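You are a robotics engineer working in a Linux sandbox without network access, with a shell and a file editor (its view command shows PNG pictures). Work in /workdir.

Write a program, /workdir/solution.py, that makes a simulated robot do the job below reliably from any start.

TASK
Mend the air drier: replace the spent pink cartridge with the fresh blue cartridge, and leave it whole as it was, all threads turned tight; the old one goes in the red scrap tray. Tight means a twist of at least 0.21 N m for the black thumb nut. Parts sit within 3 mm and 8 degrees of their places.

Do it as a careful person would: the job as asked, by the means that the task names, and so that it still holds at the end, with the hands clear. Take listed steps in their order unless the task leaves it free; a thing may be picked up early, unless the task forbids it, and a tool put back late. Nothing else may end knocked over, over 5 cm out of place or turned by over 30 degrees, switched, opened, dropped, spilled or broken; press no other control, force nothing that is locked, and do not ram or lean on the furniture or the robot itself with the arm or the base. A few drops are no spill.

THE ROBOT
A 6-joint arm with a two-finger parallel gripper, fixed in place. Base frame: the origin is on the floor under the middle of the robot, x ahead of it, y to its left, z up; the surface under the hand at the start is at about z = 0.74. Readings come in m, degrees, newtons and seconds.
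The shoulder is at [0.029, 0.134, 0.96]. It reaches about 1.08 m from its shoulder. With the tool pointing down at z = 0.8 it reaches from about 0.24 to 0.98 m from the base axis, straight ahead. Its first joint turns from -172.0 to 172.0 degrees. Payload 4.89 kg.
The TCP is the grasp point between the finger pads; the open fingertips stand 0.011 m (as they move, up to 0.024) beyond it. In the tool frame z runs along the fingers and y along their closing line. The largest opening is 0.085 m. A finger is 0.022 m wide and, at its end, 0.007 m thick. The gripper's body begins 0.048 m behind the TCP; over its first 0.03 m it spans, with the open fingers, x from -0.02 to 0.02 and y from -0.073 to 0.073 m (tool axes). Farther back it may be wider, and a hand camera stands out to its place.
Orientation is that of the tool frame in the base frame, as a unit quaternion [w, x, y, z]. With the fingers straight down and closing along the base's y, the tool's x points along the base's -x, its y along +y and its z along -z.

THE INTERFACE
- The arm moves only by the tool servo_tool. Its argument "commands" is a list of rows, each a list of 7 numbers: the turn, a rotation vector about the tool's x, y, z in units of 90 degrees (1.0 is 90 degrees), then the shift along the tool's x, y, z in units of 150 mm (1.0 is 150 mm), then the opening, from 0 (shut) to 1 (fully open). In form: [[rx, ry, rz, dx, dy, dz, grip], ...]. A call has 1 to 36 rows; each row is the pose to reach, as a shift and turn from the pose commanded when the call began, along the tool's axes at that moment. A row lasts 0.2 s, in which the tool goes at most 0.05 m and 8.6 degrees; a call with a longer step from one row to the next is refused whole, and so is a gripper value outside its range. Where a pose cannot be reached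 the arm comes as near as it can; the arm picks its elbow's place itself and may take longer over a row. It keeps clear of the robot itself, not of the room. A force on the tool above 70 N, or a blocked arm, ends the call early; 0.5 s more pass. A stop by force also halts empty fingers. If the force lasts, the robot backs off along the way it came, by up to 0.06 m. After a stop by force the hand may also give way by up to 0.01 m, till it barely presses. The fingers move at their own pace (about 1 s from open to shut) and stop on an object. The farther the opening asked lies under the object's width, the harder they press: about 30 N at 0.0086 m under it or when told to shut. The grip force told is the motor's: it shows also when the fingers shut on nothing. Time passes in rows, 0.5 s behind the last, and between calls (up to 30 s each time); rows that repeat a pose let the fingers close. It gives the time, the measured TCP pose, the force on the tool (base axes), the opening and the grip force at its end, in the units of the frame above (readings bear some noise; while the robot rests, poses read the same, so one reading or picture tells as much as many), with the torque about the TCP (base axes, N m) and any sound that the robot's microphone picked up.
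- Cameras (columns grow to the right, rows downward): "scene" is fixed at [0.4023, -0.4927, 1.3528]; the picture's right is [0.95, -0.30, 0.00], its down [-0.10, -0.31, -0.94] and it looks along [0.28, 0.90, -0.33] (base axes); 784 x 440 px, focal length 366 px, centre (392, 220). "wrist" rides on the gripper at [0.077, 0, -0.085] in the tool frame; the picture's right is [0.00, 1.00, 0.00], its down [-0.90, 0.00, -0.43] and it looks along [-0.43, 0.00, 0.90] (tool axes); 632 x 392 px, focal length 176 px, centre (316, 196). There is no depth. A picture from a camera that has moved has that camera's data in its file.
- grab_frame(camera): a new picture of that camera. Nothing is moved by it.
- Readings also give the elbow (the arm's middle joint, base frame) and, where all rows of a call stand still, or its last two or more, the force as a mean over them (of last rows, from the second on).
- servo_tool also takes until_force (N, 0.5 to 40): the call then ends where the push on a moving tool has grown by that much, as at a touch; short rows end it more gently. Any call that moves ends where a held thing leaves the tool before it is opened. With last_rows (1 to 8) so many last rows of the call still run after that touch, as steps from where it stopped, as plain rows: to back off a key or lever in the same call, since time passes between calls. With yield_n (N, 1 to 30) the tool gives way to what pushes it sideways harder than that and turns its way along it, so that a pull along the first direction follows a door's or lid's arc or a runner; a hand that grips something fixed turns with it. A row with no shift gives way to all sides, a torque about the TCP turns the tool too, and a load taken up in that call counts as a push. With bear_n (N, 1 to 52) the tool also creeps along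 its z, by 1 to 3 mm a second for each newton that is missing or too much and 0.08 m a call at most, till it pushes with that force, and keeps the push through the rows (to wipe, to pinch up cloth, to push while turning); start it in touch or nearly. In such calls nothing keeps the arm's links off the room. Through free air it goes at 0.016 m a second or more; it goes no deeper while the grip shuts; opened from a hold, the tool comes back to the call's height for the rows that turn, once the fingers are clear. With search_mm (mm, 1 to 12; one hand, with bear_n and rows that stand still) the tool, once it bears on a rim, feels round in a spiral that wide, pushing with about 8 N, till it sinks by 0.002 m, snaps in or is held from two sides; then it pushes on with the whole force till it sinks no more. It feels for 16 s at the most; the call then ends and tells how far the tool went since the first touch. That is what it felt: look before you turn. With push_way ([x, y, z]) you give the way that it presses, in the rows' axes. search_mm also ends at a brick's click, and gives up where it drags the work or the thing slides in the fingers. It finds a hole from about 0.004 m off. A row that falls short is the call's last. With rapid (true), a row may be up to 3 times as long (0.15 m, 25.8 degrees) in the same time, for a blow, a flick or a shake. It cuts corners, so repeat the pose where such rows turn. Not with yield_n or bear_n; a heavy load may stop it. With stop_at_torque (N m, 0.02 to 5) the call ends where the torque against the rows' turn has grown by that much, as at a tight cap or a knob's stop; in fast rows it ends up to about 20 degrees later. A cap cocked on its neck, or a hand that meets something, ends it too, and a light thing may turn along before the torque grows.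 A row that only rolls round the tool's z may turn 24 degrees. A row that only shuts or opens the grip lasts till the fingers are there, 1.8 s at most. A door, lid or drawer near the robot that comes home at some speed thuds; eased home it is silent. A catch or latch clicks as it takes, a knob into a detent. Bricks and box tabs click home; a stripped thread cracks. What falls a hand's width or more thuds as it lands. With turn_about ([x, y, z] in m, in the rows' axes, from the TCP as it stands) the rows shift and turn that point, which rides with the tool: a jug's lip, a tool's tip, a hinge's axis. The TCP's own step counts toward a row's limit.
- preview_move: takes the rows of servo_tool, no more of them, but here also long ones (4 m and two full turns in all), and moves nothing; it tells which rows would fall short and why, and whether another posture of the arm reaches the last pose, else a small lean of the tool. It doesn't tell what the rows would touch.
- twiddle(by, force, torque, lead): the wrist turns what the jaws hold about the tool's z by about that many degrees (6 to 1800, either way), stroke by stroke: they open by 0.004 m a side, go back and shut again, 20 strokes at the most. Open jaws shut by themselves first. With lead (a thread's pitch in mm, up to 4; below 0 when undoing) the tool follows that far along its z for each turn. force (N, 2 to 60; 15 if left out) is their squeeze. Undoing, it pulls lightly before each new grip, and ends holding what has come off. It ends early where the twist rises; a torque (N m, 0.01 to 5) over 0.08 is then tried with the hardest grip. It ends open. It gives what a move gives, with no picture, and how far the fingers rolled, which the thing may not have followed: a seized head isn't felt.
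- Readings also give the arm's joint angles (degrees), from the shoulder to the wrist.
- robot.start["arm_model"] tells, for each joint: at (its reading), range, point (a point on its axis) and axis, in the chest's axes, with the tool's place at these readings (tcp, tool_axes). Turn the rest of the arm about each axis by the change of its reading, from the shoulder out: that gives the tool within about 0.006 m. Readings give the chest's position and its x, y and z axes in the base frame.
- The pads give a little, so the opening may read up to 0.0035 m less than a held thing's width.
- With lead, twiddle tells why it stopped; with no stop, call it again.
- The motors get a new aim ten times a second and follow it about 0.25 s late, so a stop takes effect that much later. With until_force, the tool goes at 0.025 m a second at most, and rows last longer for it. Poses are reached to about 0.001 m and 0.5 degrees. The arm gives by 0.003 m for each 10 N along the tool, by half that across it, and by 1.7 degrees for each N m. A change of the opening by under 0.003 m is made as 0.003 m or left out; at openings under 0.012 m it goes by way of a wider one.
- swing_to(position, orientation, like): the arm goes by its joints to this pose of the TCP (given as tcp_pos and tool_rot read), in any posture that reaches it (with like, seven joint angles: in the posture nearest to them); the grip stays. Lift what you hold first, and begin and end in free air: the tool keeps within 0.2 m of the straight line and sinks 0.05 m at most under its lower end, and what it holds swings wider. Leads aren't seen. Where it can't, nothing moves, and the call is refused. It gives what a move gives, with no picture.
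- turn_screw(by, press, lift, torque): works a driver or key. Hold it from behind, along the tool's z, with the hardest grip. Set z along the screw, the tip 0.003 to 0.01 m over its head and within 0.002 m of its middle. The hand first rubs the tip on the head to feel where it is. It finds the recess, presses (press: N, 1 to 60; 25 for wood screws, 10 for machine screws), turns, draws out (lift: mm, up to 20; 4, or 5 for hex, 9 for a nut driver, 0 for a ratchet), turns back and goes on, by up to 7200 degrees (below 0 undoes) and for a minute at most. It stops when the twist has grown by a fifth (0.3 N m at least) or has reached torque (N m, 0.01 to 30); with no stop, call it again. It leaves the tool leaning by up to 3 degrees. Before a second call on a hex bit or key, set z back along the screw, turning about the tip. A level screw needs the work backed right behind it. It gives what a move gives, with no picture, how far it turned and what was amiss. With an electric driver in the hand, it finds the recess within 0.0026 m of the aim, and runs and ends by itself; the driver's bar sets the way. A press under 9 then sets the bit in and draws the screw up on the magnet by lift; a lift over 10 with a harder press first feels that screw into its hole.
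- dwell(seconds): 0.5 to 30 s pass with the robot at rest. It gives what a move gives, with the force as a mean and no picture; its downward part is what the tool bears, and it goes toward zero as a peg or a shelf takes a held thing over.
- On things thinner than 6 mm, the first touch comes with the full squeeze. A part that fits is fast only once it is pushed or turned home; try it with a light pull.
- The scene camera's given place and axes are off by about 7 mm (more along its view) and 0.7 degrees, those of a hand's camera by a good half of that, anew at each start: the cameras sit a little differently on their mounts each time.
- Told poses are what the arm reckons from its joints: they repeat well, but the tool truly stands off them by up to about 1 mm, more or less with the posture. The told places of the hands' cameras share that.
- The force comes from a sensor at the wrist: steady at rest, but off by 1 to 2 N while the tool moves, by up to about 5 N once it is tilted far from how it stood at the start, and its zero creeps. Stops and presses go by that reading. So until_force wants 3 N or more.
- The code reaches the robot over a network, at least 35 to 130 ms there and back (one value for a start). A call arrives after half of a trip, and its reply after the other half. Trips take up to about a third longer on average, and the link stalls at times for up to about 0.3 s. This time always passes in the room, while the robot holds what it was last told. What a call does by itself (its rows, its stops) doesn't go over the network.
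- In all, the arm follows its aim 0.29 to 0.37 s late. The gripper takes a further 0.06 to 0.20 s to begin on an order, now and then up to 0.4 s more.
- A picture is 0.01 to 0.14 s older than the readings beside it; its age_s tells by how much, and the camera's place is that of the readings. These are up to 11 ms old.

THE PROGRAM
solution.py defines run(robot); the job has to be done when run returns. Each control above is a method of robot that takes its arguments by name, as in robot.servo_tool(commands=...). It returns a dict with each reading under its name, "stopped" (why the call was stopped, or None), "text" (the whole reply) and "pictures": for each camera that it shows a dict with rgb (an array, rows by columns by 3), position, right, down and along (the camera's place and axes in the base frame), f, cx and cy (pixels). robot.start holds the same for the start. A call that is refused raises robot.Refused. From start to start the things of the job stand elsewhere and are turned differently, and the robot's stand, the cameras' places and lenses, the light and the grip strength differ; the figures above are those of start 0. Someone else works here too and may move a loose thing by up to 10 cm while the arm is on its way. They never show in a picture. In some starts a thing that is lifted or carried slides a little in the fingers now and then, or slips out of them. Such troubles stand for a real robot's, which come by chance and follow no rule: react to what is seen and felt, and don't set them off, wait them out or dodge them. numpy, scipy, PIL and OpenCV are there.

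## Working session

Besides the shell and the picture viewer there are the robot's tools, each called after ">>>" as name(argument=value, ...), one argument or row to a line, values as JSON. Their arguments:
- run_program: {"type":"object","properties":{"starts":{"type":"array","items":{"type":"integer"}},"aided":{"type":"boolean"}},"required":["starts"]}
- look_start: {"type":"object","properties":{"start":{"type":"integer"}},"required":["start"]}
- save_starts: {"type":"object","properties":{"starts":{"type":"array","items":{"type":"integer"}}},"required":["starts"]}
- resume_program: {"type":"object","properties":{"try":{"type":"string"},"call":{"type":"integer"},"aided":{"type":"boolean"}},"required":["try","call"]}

Start 0 reads:
t: 0.0
tcp_pos: [0.4257, 0.2228, 1.1896]
tool_rot: [0.001, 0.0, 1.0, 0.0]
ft_force: [0.0, 0.0, 0.0]
moment: [0.0, 0.0, 0.0]
grip_width: 0.0853
finger_force: 0.0
joint angles: [13.1, -11.1, 0.0, 93.1, 82.1, 90.0, 13.1]
elbow: [-0.0209, -0.0118, 1.3772]
chest position: [-0.0, 0.0001, 0.9599]
chest axes: [[1.0, 0.0, 0.0], [0.0, 1.0, 0.0], [0.0, 0.0, 1.0]]
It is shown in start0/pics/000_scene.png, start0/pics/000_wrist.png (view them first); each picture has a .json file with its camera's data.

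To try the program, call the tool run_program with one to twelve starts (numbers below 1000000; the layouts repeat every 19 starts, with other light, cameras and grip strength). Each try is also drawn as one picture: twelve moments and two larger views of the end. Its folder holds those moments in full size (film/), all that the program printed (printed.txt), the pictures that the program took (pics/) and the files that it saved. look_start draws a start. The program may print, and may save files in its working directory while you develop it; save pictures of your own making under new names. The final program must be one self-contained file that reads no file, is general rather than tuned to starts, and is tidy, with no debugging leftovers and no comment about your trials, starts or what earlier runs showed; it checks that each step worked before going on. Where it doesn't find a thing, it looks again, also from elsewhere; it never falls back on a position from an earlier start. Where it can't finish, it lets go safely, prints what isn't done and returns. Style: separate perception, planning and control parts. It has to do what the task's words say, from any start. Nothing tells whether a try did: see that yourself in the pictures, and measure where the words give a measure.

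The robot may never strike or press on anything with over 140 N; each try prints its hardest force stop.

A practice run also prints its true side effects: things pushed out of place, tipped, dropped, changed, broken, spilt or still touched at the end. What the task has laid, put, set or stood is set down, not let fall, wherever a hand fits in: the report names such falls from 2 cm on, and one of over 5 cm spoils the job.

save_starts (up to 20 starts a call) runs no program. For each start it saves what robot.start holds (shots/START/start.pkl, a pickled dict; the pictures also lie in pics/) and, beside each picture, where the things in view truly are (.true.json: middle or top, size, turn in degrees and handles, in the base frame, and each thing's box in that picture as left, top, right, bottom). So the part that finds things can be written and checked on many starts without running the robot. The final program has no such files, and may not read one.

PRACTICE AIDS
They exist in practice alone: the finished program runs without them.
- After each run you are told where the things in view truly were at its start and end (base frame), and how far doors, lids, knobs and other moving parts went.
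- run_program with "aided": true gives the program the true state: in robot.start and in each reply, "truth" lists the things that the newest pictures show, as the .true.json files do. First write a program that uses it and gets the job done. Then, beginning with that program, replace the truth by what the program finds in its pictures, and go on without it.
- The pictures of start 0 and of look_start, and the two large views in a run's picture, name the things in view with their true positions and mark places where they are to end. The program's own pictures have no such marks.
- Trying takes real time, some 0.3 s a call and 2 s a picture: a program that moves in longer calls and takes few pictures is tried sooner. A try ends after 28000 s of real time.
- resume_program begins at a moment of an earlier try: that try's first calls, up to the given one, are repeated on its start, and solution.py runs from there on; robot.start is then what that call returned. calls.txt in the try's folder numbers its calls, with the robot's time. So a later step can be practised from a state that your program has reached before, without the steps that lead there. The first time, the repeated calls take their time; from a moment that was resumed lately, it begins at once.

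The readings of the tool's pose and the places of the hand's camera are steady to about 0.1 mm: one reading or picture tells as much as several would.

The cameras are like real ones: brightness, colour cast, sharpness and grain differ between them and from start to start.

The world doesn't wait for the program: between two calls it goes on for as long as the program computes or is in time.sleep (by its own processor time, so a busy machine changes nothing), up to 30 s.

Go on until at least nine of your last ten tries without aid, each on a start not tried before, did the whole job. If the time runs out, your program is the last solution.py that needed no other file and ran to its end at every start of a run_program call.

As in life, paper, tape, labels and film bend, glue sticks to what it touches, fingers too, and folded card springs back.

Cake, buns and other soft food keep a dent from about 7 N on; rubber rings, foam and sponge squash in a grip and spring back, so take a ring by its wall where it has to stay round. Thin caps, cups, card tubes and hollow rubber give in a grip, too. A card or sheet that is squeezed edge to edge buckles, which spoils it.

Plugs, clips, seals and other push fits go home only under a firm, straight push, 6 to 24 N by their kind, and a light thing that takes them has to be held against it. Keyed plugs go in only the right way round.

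```bash
cd /workdir; ls -laR . | head -50; cat start0/pics/*.json; nproc; free -g; python3 -V
```

```text
.:
total 16
drwxr-xr-x  4 agent agent 4096 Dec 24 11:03 .
drwxr-xr-x 22 root  root  4096 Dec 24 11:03 ..
drwxr-xr-x  2 agent agent 4096 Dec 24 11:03 pics
drwxr-xr-x  3 agent agent 4096 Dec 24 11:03 start0

./pics:
total 8
drwxr-xr-x 2 agent agent 4096 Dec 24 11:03 .
drwxr-xr-x 4 agent agent 4096 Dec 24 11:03 ..

./start0:
total 12
drwxr-xr-x 3 agent agent 4096 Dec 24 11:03 .
drwxr-xr-x 4 agent agent 4096 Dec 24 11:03 ..
drwxr-xr-x 2 agent agent 4096 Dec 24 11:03 pics

./start0/pics:
total 696
drwxr-xr-x 2 agent agent   4096 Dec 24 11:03 .
drwxr-xr-x 3 agent agent   4096 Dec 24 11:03 ..
-rw-r--r-- 1 agent agent    199 Jan  1  1970 000_scene.json
-rw-r--r-- 1 agent agent 368527 Jan  1  1970 000_scene.png
-rw-r--r-- 1 agent agent    195 Jan  1  1970 000_wrist.json
-rw-r--r-- 1 agent agent 325389 Jan  1  1970 000_wrist.png
{"position": [0.4023, -0.4927, 1.3528], "right": [0.9538, -0.3004, 0.0], "down": [-0.0987, -0.3134, -0.9445], "along": [0.2837, 0.9009, -0.3286], "f": 365.9, "cx": 392.0, "cy": 220.0, "age_s": 0.099}{"position": [0.3489, 0.2232, 1.2743], "right": [-0.0009, 1.0, -0.0013], "down": [0.902, 0.0013, 0.4316], "along": [0.4316, -0.0007, -0.902], "f": 175.6, "cx": 316.0, "cy": 196.0, "age_s": 0.026}2
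               total        used        free      shared  buff/cache   available
Mem:               3           0           3           0           0           3
Swap:              0           0           0
Python 3.13.15
```

View /workdir/start0/pics/000_scene.png

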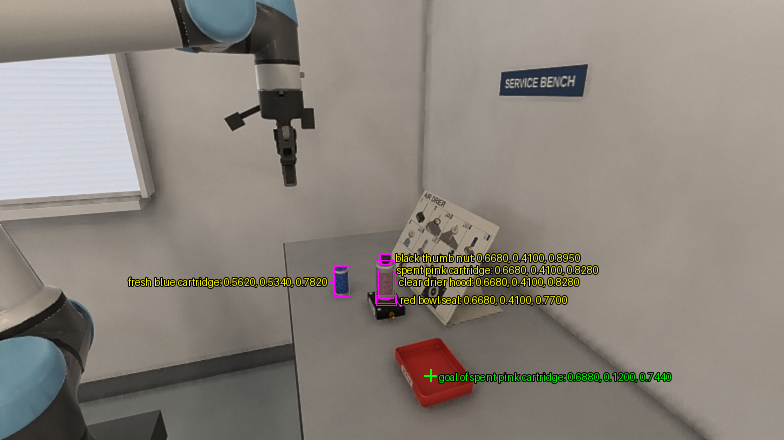

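View /workdir/start0/pics/000_wrist.png

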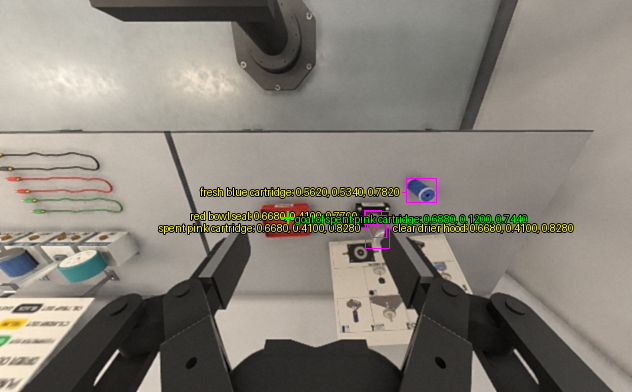

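>>> save_starts(
  starts=[0,1,2,3,4,5,6,7,8,9,10,11,12,13,14,15,16,17,18],
)

```text
shots/0: start.pkl, pics/000_scene.true.json, pics/000_wrist.true.json
shots/1: start.pkl, pics/000_scene.true.json, pics/000_wrist.true.json
shots/2: start.pkl, pics/000_scene.true.json, pics/000_wrist.true.json
shots/3: start.pkl, pics/000_scene.true.json, pics/000_wrist.true.json
shots/4: start.pkl, pics/000_scene.true.json, pics/000_wrist.true.json
shots/5: start.pkl, pics/000_scene.true.json, pics/000_wrist.true.json
shots/6: start.pkl, pics/000_scene.true.json, pics/000_wrist.true.json
shots/7: start.pkl, pics/000_scene.true.json, pics/000_wrist.true.json
shots/8: start.pkl, pics/000_scene.true.json, pics/000_wrist.true.json
shots/9: start.pkl, pics/000_scene.true.json, pics/000_wrist.true.json
shots/10: start.pkl, pics/000_scene.true.json, pics/000_wrist.true.json
shots/11: start.pkl, pics/000_scene.true.json, pics/000_wrist.true.json
shots/12: start.pkl, pics/000_scene.true.json, pics/000_wrist.true.json
shots/13: start.pkl, pics/000_scene.true.json, pics/000_wrist.true.json
shots/14: start.pkl, pics/000_scene.true.json, pics/000_wrist.true.json
shots/15: start.pkl, pics/000_scene.true.json, pics/000_wrist.true.json
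shots/16: start.pkl, pics/000_scene.true.json, pics/000_wrist.true.json
shots/17: start.pkl, pics/000_scene.true.json, pics/000_wrist.true.json
shots/18: start.pkl, pics/000_scene.true.json, pics/000_wrist.true.json
```

```bash
cd /workdir; ls -R shots/0; cat shots/0/pics/*.true.json; python3 -c "
import pickle
s=pickle.load(open('shots/0/start.pkl','rb'))
for k,v in s.items():
    if k=='pictures':
        for c,p in v.items(): print(c,{a:(b if a!='rgb' else b.shape) for a,b in p.items()})
    else: print(k,repr(v))
"
```

```text
shots/0:
pics
start.pkl

shots/0/pics:
000_scene.json
000_scene.png
000_scene.true.json
000_wrist.json
000_wrist.png
000_wrist.true.json
{"time_s": 0.0, "things": [{"name": "red bowl seal", "centre": [0.668, 0.41, 0.77], "size": [0.058, 0.058, 0.004], "yaw": -90.0, "tilt": 0, "foot_top_z": [0.768, 0.772], "box": [376, 295, 396, 305]}, {"name": "fresh blue cartridge", "centre": [0.562, 0.534, 0.782], "size": [0.042, 0.042, 0.084], "yaw": 79.0, "tilt": 0, "foot_top_z": [0.74, 0.824], "box": [334, 266, 349, 296]}, {"name": "clear drier hood", "centre": [0.668, 0.41, 0.828], "size": [0.056, 0.056, 0.113], "yaw": -90.0, "tilt": 0, "foot_top_z": [0.772, 0.885], "box": [375, 260, 395, 303]}, {"name": "black thumb nut", "centre": [0.668, 0.41, 0.895], "size": [0.032, 0.032, 0.02], "yaw": -90.0, "tilt": 0, "foot_top_z": [0.885, 0.905], "box": [380, 254, 391, 264]}, {"name": "spent pink cartridge", "centre": [0.668, 0.41, 0.828], "size": [0.042, 0.042, 0.084], "yaw": -90.0, "tilt": 0, "foot_top_z": [0.786, 0.87], "box": [378, 269, 393, 298]}, {"name": "drier scrap", "top": [0.688, 0.12, 0.744], "size": [0.154, 0.114], "yaw": -87.0}]}{"time_s": 0.0, "things": [{"name": "red bowl seal", "centre": [0.668, 0.41, 0.77], "size": [0.058, 0.058, 0.004], "yaw":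 -90.0, "tilt": 0, "foot_top_z": [0.768, 0.772], "box": [364, 210, 381, 224]}, {"name": "fresh blue cartridge", "centre": [0.562, 0.534, 0.782], "size": [0.042, 0.042, 0.084], "yaw": 79.0, "tilt": 0, "foot_top_z": [0.74, 0.824], "box": [406, 178, 436, 202]}, {"name": "clear drier hood", "centre": [0.668, 0.41, 0.828], "size": [0.056, 0.056, 0.113], "yaw": -90.0, "tilt": 0, "foot_top_z": [0.772, 0.885], "box": [365, 211, 389, 248]}, {"name": "black thumb nut", "centre": [0.668, 0.41, 0.895], "size": [0.032, 0.032, 0.02], "yaw": -90.0, "tilt": 0, "foot_top_z": [0.885, 0.905]}, {"name": "spent pink cartridge", "centre": [0.668, 0.41, 0.828], "size": [0.042, 0.042, 0.084], "yaw": -90.0, "tilt": 0, "foot_top_z": [0.786, 0.87], "box": [367, 215, 386, 237]}, {"name": "drier scrap", "top": [0.688, 0.12, 0.744], "size": [0.154, 0.114], "yaw": -87.0}]}stopped None
text 't: 0.0\ntcp_pos: [0.4257, 0.2228, 1.1896]\ntool_rot: [0.001, 0.0, 1.0, 0.0]\nft_force: [0.0, 0.0, 0.0]\nmoment: [0.0, 0.0, 0.0]\ngrip_width: 0.0853\nfinger_force: 0.0\njoint angles: [13.1, -11.1, 0.0, 93.1, 82.1, 90.0, 13.1]\nelbow: [-0.0209, -0.0118, 1.3772]\nchest position: [-0.0, 0.0001, 0.9599]\nchest axes: [[1.0, 0.0, 0.0], [0.0, 1.0, 0.0], [0.0, 0.0, 1.0]]'
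t 0.0
tcp_pos [0.4257, 0.2228, 1.1896]
tool_rot [0.001, 0.0, 1.0, 0.0]
ft_force [0.0, 0.0, 0.0]
moment [0.0, 0.0, 0.0]
grip_width 0.0853
finger_force 0.0
joint angles [13.1, -11.1, 0.0, 93.1, 82.1, 90.0, 13.1]
elbow [-0.0209, -0.0118, 1.3772]
chest position [-0.0, 0.0001, 0.9599]
chest axes [[1.0, 0.0, 0.0], [0.0, 1.0, 0.0], [0.0, 0.0, 1.0]]
scene {'position': array([ 0.4023, -0.4927,  1.3528]), 'right': array([ 0.9538, -0.3004,  0.    ]), 'down': array([-0.0987, -0.3134, -0.9445]), 'along': array([ 0.2837,  0.9009, -0.3286]), 'f': 365.9, 'cx': 392.0, 'cy': 220.0, 'age_s': 0.099, 'rgb': (440, 784, 3)}
wrist {'position': array([0.3489, 0.2232, 1.2743]), 'right': array([-9.0e-04,  1.0e+00, -1.3e-03]), 'down': array([0.902 , 0.0013, 0.4316]), 'along': array([ 4.316e-01, -7.000e-04, -9.020e-01]), 'f': 175.6, 'cx': 316.0, 'cy': 196.0, 'age_s': 0.026, 'rgb': (392, 632, 3)}
arm_model {'at': [13.13, -11.13, 0.0, 93.14, 82.12, 90.05, 13.1], 'range': [[-170.0, 170.0], [-95.0, 112.0], [0.0, 0.0], [2.0, 164.0], [-66.0, 273.0], [-170.0, 170.0], [-175.0, 175.0]], 'point': [[0.06, 0.0, 0.0], [0.0287, 0.1344, 0.0], [0.0287, 0.1344, 0.0], [-0.0215, -0.0118, 0.417], [0.3566, 0.0764, 0.4715], [0.3278, 0.2, 0.4715], [0.4253, 0.2227, 0.3717]], 'axis': [[0.0, 0.0, 1.0], [-0.2271, 0.9739, 0.0], [0.0, 0.0, 0.0], [-0.2271, 0.9739, 0.0], [0.2271, -0.9739, 0.0], [-0.9739, -0.2271, -0.0018], [0.002, -0.0004, -1.0]], 'slides': [False, False, False, False, False, False, False], 'tcp': [0.4256, 0.2227, 0.2296], 'tool_axes': [[-1.0, -0.0004, -0.002], [-0.0004, 1.0, -0.0004], [0.002, -0.0004, -1.0]]}
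```

```bash
cd /workdir; python3 -c "
import pickle,json
import numpy as np
from PIL import Image
for i in range(19):
    s=pickle.load(open(f'shots/{i}/start.pkl','rb'))
    print(i,s['tcp_pos'],s['tool_rot'],s['chest position'],s['pictures']['scene']['position'],s['pictures']['scene']['along'],s['pictures']['scene']['f'],s['pictures']['wrist']['f'], s['joint angles'])
    d={}
    for c in ['scene','wrist']:
        for t in json.load(open(f'shots/{i}/pics/000_{c}.true.json'))['things']: d[t['name']]=t
    for n,t in d.items(): print('    ',n,t.get('centre',t.get('top')),t['size'],t['yaw'],t.get('foot_top_z'))
for c in ['scene','wrist']:
  for k in range(2):
    ims=[Image.open(f'shots/{i}/pics/000_{c}.png') for i in range(k*10,min(19,k*10+10))]
    w,h=ims[0].size
    M=Image.new('RGB',(w*3,h*4))
    for j,im in enumerate(ims): M.paste(im,((j%3)*w,(j//3)*h))
    M.save(f'/tmp/m_{c}{k}.png')
"
```

```text
0 [0.4257, 0.2228, 1.1896] [0.001, 0.0, 1.0, 0.0] [-0.0, 0.0001, 0.9599] [ 0.4023 -0.4927  1.3528] [ 0.2837  0.9009 -0.3286] 365.9 175.6 [13.1, -11.1, 0.0, 93.1, 82.1, 90.0, 13.1]
     red bowl seal [0.668, 0.41, 0.77] [0.058, 0.058, 0.004] -90.0 [0.768, 0.772]
     fresh blue cartridge [0.562, 0.534, 0.782] [0.042, 0.042, 0.084] 79.0 [0.74, 0.824]
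     clear drier hood [0.668, 0.41, 0.828] [0.056, 0.056, 0.113] -90.0 [0.772, 0.885]
     black thumb nut [0.668, 0.41, 0.895] [0.032, 0.032, 0.02] -90.0 [0.885, 0.905]
     spent pink cartridge [0.668, 0.41, 0.828] [0.042, 0.042, 0.084] -90.0 [0.786, 0.87]
     drier scrap [0.688, 0.12, 0.744] [0.154, 0.114] -87.0 None
1 [0.3992, -0.3778, 1.12] [0.0, 0.0, 1.0, 0.0] [-0.0, 0.0002, 0.96] [0.2183 0.4935 1.3509] [-0.2103 -0.8021 -0.5589] 269.7 175.6 [-63.4, -0.2, 0.0, 93.5, 93.3, 90.0, -63.4]
     red bowl seal [0.798, -0.218, 0.77] [0.058, 0.058, 0.004] -135.0 [0.768, 0.772]
     felt pad [0.798, -0.218, 0.874] [0.042, 0.042, 0.009] -135.0 [0.87, 0.879]
     fresh blue cartridge [0.698, -0.264, 0.782] [0.042, 0.042, 0.084] -25.0 [0.74, 0.824]
     clear drier hood [0.798, -0.218, 0.828] [0.056, 0.056, 0.113] -135.0 [0.772, 0.885]
     black thumb nut [0.798, -0.218, 0.895] [0.032, 0.032, 0.02] -135.0 [0.885, 0.905]
     spent pink cartridge [0.798, -0.218, 0.828] [0.042, 0.042, 0.084] -135.0 [0.786, 0.87]
     drier scrap [0.607, -0.437, 0.744] [0.154, 0.114] -132.0 None
     red scrap tray [0.607, -0.437, 0.755] [0.16, 0.12, 0.03] -132.0 [0.74, 0.77]
2 [0.2812, 0.5081, 1.1126] [0.001, 0.0, 1.0, 0.001] [-0.0001, 0.0002, 0.9601] [ 0.4019 -0.6428  1.3523] [ 0.2267  0.8921 -0.3909] 317.7 175.6 [52.5, 6.3, 0.0, 87.8, 94.2, 90.0, 52.5]
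     red bowl seal [0.618, 0.41, 0.77] [0.058, 0.058, 0.004] -90.0 [0.768, 0.772]
     fresh blue cartridge [0.582, 0.551, 0.782] [0.042, 0.042, 0.084] 160.0 [0.74, 0.824]
     clear drier hood [0.618, 0.41, 0.828] [0.056, 0.056, 0.113] -90.0 [0.772, 0.885]
     black thumb nut [0.618, 0.41, 0.895] [0.032, 0.032, 0.02] -90.0 [0.885, 0.905]
     spent pink cartridge [0.618, 0.41, 0.828] [0.042, 0.042, 0.084] -90.0 [0.786, 0.87]
     drier scrap [0.638, 0.12, 0.744] [0.154, 0.114] -87.0 None
3 [0.5227, -0.2032, 1.1641] [0.0, 0.001, 1.0, 0.0] [-0.0, -0.0, 0.9598] [0.0512 0.4874 1.3503] [ 0.0813 -0.9213 -0.3802] 280.1 175.6 [-39.1, -0.6, 0.0, 87.5, 87.0, 90.0, -39.0]
     red bowl seal [0.868, -0.288, 0.77] [0.058, 0.058, 0.004] -135.0 [0.768, 0.772]
     fresh blue cartridge [0.794, -0.395, 0.782] [0.042, 0.042, 0.084] -114.0 [0.74, 0.824]
     clear drier hood [0.868, -0.288, 0.828] [0.056, 0.056, 0.113] -135.0 [0.772, 0.885]
     black thumb nut [0.868, -0.288, 0.895] [0.032, 0.032, 0.02] -135.0 [0.885, 0.905]
     spent pink cartridge [0.868, -0.288, 0.828] [0.042, 0.042, 0.084] -135.0 [0.786, 0.87]
     drier scrap [0.677, -0.508, 0.744] [0.154, 0.114] -132.0 None
4 [0.5299, -0.2117, 1.1549] [0.0, 0.0, 1.0, 0.0] [0.0001, -0.0001, 0.9602] [0.0569 0.6481 1.5115] [ 0.84   -0.2332 -0.4899] 339.1 175.6 [-39.3, 0.8, 0.0, 87.5, 88.3, 90.0, -39.3]
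     red bowl seal [0.833, -0.253, 0.77] [0.058, 0.058, 0.004] -135.0 [0.768, 0.772]
     fresh blue cartridge [0.671, -0.314, 0.782] [0.042, 0.042, 0.084] -104.0 [0.74, 0.824]
     clear drier hood [0.833, -0.253, 0.828] [0.056, 0.056, 0.113] -135.0 [0.772, 0.885]
     black thumb nut [0.833, -0.253, 0.895] [0.032, 0.032, 0.02] -135.0 [0.885, 0.905]
     spent pink cartridge [0.833, -0.253, 0.828] [0.042, 0.042, 0.084] -135.0 [0.786, 0.87]
     drier scrap [0.642, -0.472, 0.744] [0.154, 0.114] -132.0 None
5 [-0.1016, 0.4635, 1.1756] [0.0, 0.0, 1.0, 0.0] [0.0, -0.0002, 0.9601] [ 0.3983 -0.4931  1.3513] [-0.2047  0.8392 -0.5038] 347.5 175.6 [93.4, -2.5, 0.0, 87.6, 85.1, 90.0, 93.4]
     red bowl seal [0.324, 0.762, 0.77] [0.058, 0.058, 0.004] -45.0 [0.768, 0.772]
     fresh blue cartridge [0.109, 0.945, 0.782] [0.042, 0.042, 0.084] 123.0 [0.74, 0.824]
     clear drier hood [0.324, 0.762, 0.828] [0.056, 0.056, 0.113] -45.0 [0.772, 0.885]
     black thumb nut [0.324, 0.762, 0.895] [0.032, 0.032, 0.02] -45.0 [0.885, 0.905]
     spent pink cartridge [0.324, 0.762, 0.828] [0.042, 0.042, 0.084] -45.0 [0.786, 0.87]
     drier scrap [0.543, 0.571, 0.744] [0.154, 0.114] -42.0 None
6 [0.4648, -0.3291, 1.1175] [0.0, 0.0, 1.0, 0.0] [-0.0001, 0.0, 0.9598] [0.0572 0.6488 1.3518] [ 0.8827 -0.1495 -0.4456] 235.9 175.6 [-54.0, 1.7, 0.0, 92.0, 93.7, 90.0, -54.0]
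     red bowl seal [0.727, -0.218, 0.77] [0.058, 0.058, 0.004] -135.0 [0.768, 0.772]
     fresh blue cartridge [0.726, -0.096, 0.782] [0.042, 0.042, 0.084] 125.0 [0.74, 0.824]
     clear drier hood [0.727, -0.218, 0.828] [0.056, 0.056, 0.113] -135.0 [0.772, 0.885]
     black thumb nut [0.727, -0.218, 0.895] [0.032, 0.032, 0.02] -135.0 [0.885, 0.905]
     spent pink cartridge [0.727, -0.218, 0.828] [0.042, 0.042, 0.084] -135.0 [0.786, 0.87]
     drier scrap [0.536, -0.437, 0.744] [0.154, 0.114] -132.0 None
     red scrap tray [0.536, -0.437, 0.755] [0.16, 0.12, 0.03] -132.0 [0.74, 0.77]
7 [0.4761, 0.1729, 1.1601] [0.0, 0.0, 1.0, 0.0] [0.0, -0.0, 0.9601] [0.0528 0.4928 1.3528] [ 0.3457 -0.8768 -0.3343] 339.3 175.6 [5.3, -8.2, 0.0, 95.1, 86.9, 90.0, 5.3]
     red bowl seal [0.833, -0.324, 0.77] [0.058, 0.058, 0.004] -135.0 [0.768, 0.772]
     fresh blue cartridge [0.942, -0.204, 0.782] [0.042, 0.042, 0.084] -76.0 [0.74, 0.824]
     clear drier hood [0.833, -0.324, 0.828] [0.056, 0.056, 0.113] -135.0 [0.772, 0.885]
     black thumb nut [0.833, -0.324, 0.895] [0.032, 0.032, 0.02] -135.0 [0.885, 0.905]
     spent pink cartridge [0.833, -0.324, 0.828] [0.042, 0.042, 0.084] -135.0 [0.786, 0.87]
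     drier scrap [0.642, -0.543, 0.744] [0.154, 0.114] -132.0 None
8 [0.5018, -0.2498, 1.1795] [0.0, 0.0, 1.0, 0.0] [-0.0, -0.0001, 0.96] [0.0521 0.6423 1.5139] [ 0.252  -0.9475 -0.1969] 290.2 175.6 [-44.8, -0.1, 0.0, 84.8, 84.7, 90.0, -44.8]
     red bowl seal [0.727, -0.288, 0.77] [0.058, 0.058, 0.004] -135.0 [0.768, 0.772]
     fresh blue cartridge [0.735, -0.094, 0.782] [0.042, 0.042, 0.084] 174.0 [0.74, 0.824]
     clear drier hood [0.727, -0.288, 0.828] [0.056, 0.056, 0.113] -135.0 [0.772, 0.885]
     black thumb nut [0.727, -0.288, 0.895] [0.032, 0.032, 0.02] -135.0 [0.885, 0.905]
     spent pink cartridge [0.727, -0.288, 0.828] [0.042, 0.042, 0.084] -135.0 [0.786, 0.87]
     drier scrap [0.536, -0.508, 0.744] [0.154, 0.114] -132.0 None
9 [0.4576, 0.0604, 1.1696] [0.0, -0.002, 1.0, 0.001] [0.0, -0.0001, 0.96] [0.2226 0.4929 1.3522] [ 0.3106 -0.8625 -0.3995] 300.4 175.6 [-10.9, -15.1, 0.0, 99.0, 83.9, 89.9, -11.1]
     red bowl seal [0.762, -0.253, 0.77] [0.058, 0.058, 0.004] -135.0 [0.768, 0.772]
     fresh blue cartridge [0.932, -0.158, 0.782] [0.042, 0.042, 0.084] 161.0 [0.74, 0.824]
     clear drier hood [0.762, -0.253, 0.828] [0.056, 0.056, 0.113] -135.0 [0.772, 0.885]
     black thumb nut [0.762, -0.253, 0.895] [0.032, 0.032, 0.02] -135.0 [0.885, 0.905]
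     spent pink cartridge [0.762, -0.253, 0.828] [0.042, 0.042, 0.084] -135.0 [0.786, 0.87]
     drier scrap [0.571, -0.472, 0.744] [0.154, 0.114] -132.0 None
10 [0.3544, -0.3487, 1.1305] [0.0, 0.0, 1.0, -0.001] [0.0, -0.0, 0.9599] [0.2249 0.6412 1.3537] [ 0.4774 -0.8617 -0.1722] 303.7 175.6 [-66.9, -7.6, 0.0, 98.9, 91.4, 90.0, -66.9]
     red bowl seal [0.762, -0.395, 0.77] [0.058, 0.058, 0.004] -135.0 [0.768, 0.772]
     fresh blue cartridge [0.912, -0.206, 0.782] [0.042, 0.042, 0.084] 22.0 [0.74, 0.824]
     clear drier hood [0.762, -0.395, 0.828] [0.056, 0.056, 0.113] -135.0 [0.772, 0.885]
     black thumb nut [0.762, -0.395, 0.895] [0.032, 0.032, 0.02] -135.0 [0.885, 0.905]
     spent pink cartridge [0.762, -0.395, 0.828] [0.042, 0.042, 0.084] -135.0 [0.786, 0.87]
     drier scrap [0.571, -0.614, 0.744] [0.154, 0.114] -132.0 None
11 [0.5685, 0.0885, 1.1175] [0.0, 0.001, 1.0, 0.001] [-0.0002, 0.0001, 0.96] [0.049  0.6433 1.3509] [-0.1233 -0.8224 -0.5554] 255.0 175.6 [-5.2, 1.0, 0.0, 92.8, 93.7, 89.9, -5.1]
     red bowl seal [0.833, -0.253, 0.77] [0.058, 0.058, 0.004] -135.0 [0.768, 0.772]
     fresh blue cartridge [0.809, -0.067, 0.782] [0.042, 0.042, 0.084] 40.0 [0.74, 0.824]
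     clear drier hood [0.833, -0.253, 0.828] [0.056, 0.056, 0.113] -135.0 [0.772, 0.885]
     black thumb nut [0.833, -0.253, 0.895] [0.032, 0.032, 0.02] -135.0 [0.885, 0.905]
     spent pink cartridge [0.833, -0.253, 0.828] [0.042, 0.042, 0.084] -135.0 [0.786, 0.87]
     drier scrap [0.642, -0.472, 0.744] [0.154, 0.114] -132.0 None
12 [0.3471, -0.4396, 1.1324] [0.0, 0.0, 1.0, 0.0] [0.0001, 0.0001, 0.9601] [0.2219 0.6431 1.3516] [ 0.2279 -0.8474 -0.4796] 269.9 175.6 [-71.6, 2.1, 0.0, 89.4, 91.6, 90.0, -71.6]
     red bowl seal [0.833, -0.253, 0.77] [0.058, 0.058, 0.004] -135.0 [0.768, 0.772]
     fresh blue cartridge [0.967, -0.246, 0.782] [0.042, 0.042, 0.084] 142.0 [0.74, 0.824]
     clear drier hood [0.833, -0.253, 0.828] [0.056, 0.056, 0.113] -135.0 [0.772, 0.885]
     black thumb nut [0.833, -0.253, 0.895] [0.032, 0.032, 0.02] -135.0 [0.885, 0.905]
     spent pink cartridge [0.833, -0.253, 0.828] [0.042, 0.042, 0.084] -135.0 [0.786, 0.87]
     drier scrap [0.642, -0.472, 0.744] [0.154, 0.114] -132.0 None
13 [0.3998, -0.3929, 1.1587] [0.0, 0.0, 1.0, 0.0] [-0.0001, -0.0, 0.9602] [0.2204 0.4926 1.5119] [ 0.0552 -0.897  -0.4386] 318.4 175.6 [-64.1, 1.4, 0.0, 86.3, 87.7, 90.0, -64.1]
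     red bowl seal [0.762, -0.182, 0.77] [0.058, 0.058, 0.004] -135.0 [0.768, 0.772]
     fresh blue cartridge [0.949, 0.05, 0.782] [0.042, 0.042, 0.084] 134.0 [0.74, 0.824]
     clear drier hood [0.762, -0.182, 0.828] [0.056, 0.056, 0.113] -135.0 [0.772, 0.885]
     black thumb nut [0.762, -0.182, 0.895] [0.032, 0.032, 0.02] -135.0 [0.885, 0.905]
     spent pink cartridge [0.762, -0.182, 0.828] [0.042, 0.042, 0.084] -135.0 [0.786, 0.87]
     drier scrap [0.571, -0.402, 0.744] [0.154, 0.114] -132.0 None
     red scrap tray [0.571, -0.402, 0.755] [0.16, 0.12, 0.03] -132.0 [0.74, 0.77]
14 [0.5505, -0.1057, 1.1575] [0.0, 0.0, 1.0, 0.0] [0.0, -0.0, 0.96] [0.2195 0.6434 1.3507] [-0.0639 -0.81   -0.5829] 262.8 175.6 [-27.6, -1.1, 0.0, 88.9, 87.8, 90.0, -27.6]
     red bowl seal [0.798, -0.218, 0.77] [0.058, 0.058, 0.004] -135.0 [0.768, 0.772]
     fresh blue cartridge [0.925, -0.216, 0.782] [0.042, 0.042, 0.084] 43.0 [0.74, 0.824]
     clear drier hood [0.798, -0.218, 0.828] [0.056, 0.056, 0.113] -135.0 [0.772, 0.885]
     black thumb nut [0.798, -0.218, 0.895] [0.032, 0.032, 0.02] -135.0 [0.885, 0.905]
     spent pink cartridge [0.798, -0.218, 0.828] [0.042, 0.042, 0.084] -135.0 [0.786, 0.87]
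     drier scrap [0.607, -0.437, 0.744] [0.154, 0.114] -132.0 None
15 [0.5429, 0.2636, 1.1236] [0.001, -0.001, 1.0, 0.0] [0.0, 0.0001, 0.96] [0.0533 0.4926 1.5143] [ 0.4085 -0.9018 -0.1413] 274.3 175.6 [14.5, 5.7, 0.0, 86.9, 92.7, 90.0, 14.5]
     red bowl seal [0.727, -0.218, 0.77] [0.058, 0.058, 0.004] -135.0 [0.768, 0.772]
     felt pad [0.727, -0.218, 0.874] [0.042, 0.042, 0.009] -135.0 [0.87, 0.879]
     fresh blue cartridge [0.833, -0.084, 0.782] [0.042, 0.042, 0.084] -91.0 [0.74, 0.824]
     clear drier hood [0.727, -0.218, 0.828] [0.056, 0.056, 0.113] -135.0 [0.772, 0.885]
     black thumb nut [0.727, -0.218, 0.895] [0.032, 0.032, 0.02] -135.0 [0.885, 0.905]
     spent pink cartridge [0.727, -0.218, 0.828] [0.042, 0.042, 0.084] -135.0 [0.786, 0.87]
     drier scrap [0.536, -0.437, 0.744] [0.154, 0.114] -132.0 None
16 [0.5604, 0.0119, 1.1031] [0.0, 0.0, 1.0, 0.0] [0.0002, -0.0001, 0.9601] [0.0531 0.6437 1.3513] [ 0.371  -0.7757 -0.5106] 298.6 175.6 [-14.2, -1.0, 0.0, 96.9, 95.8, 90.0, -14.2]
     red bowl seal [0.833, -0.253, 0.77] [0.058, 0.058, 0.004] -135.0 [0.768, 0.772]
     fresh blue cartridge [0.956, -0.247, 0.782] [0.042, 0.042, 0.084] 86.0 [0.74, 0.824]
     clear drier hood [0.833, -0.253, 0.828] [0.056, 0.056, 0.113] -135.0 [0.772, 0.885]
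     black thumb nut [0.833, -0.253, 0.895] [0.032, 0.032, 0.02] -135.0 [0.885, 0.905]
     spent pink cartridge [0.833, -0.253, 0.828] [0.042, 0.042, 0.084] -135.0 [0.786, 0.87]
     drier scrap [0.642, -0.472, 0.744] [0.154, 0.114] -132.0 None
17 [0.5973, 0.1435, 1.1533] [0.0, 0.0, 1.0, 0.0] [-0.0001, 0.0002, 0.9601] [0.0576 0.5019 1.3533] [ 0.935   0.2337 -0.2668] 269.3 175.6 [1.0, 6.5, 0.0, 81.6, 88.1, 90.0, 1.0]
     red bowl seal [0.768, 0.41, 0.77] [0.058, 0.058, 0.004] -90.0 [0.768, 0.772]
     felt pad [0.768, 0.41, 0.781] [0.042, 0.042, 0.009] -90.0 [0.777, 0.786]
     fresh blue cartridge [0.8, 0.256, 0.782] [0.042, 0.042, 0.084] 73.0 [0.74, 0.824]
     clear drier hood [0.768, 0.41, 0.828] [0.056, 0.056, 0.113] -90.0 [0.772, 0.885]
     black thumb nut [0.768, 0.41, 0.895] [0.032, 0.032, 0.02] -90.0 [0.885, 0.905]
     spent pink cartridge [0.768, 0.41, 0.828] [0.042, 0.042, 0.084] -90.0 [0.786, 0.87]
     drier scrap [0.788, 0.12, 0.744] [0.154, 0.114] -87.0 None
     red scrap tray [0.788, 0.12, 0.755] [0.16, 0.12, 0.03] -87.0 [0.74, 0.77]
18 [0.4277, -0.362, 1.1592] [0.0, 0.0, 1.0, 0.0] [0.0001, 0.0001, 0.9599] [0.2251 0.6442 1.3529] [ 0.6265 -0.7151 -0.3101] 333.7 175.6 [-59.6, 0.9, 0.0, 86.7, 87.6, 90.0, -59.6]
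     red bowl seal [0.762, -0.183, 0.77] [0.058, 0.058, 0.004] -135.0 [0.768, 0.772]
     fresh blue cartridge [0.713, 0.006, 0.782] [0.042, 0.042, 0.084] -178.0 [0.74, 0.824]
     clear drier hood [0.762, -0.183, 0.828] [0.056, 0.056, 0.113] -135.0 [0.772, 0.885]
     black thumb nut [0.762, -0.183, 0.895] [0.032, 0.032, 0.02] -135.0 [0.885, 0.905]
     spent pink cartridge [0.762, -0.183, 0.828] [0.042, 0.042, 0.084] -135.0 [0.786, 0.87]
     drier scrap [0.571, -0.402, 0.744] [0.154, 0.114] -132.0 None
     red scrap tray [0.571, -0.402, 0.755] [0.16, 0.12, 0.03] -132.0 [0.74, 0.77]
```

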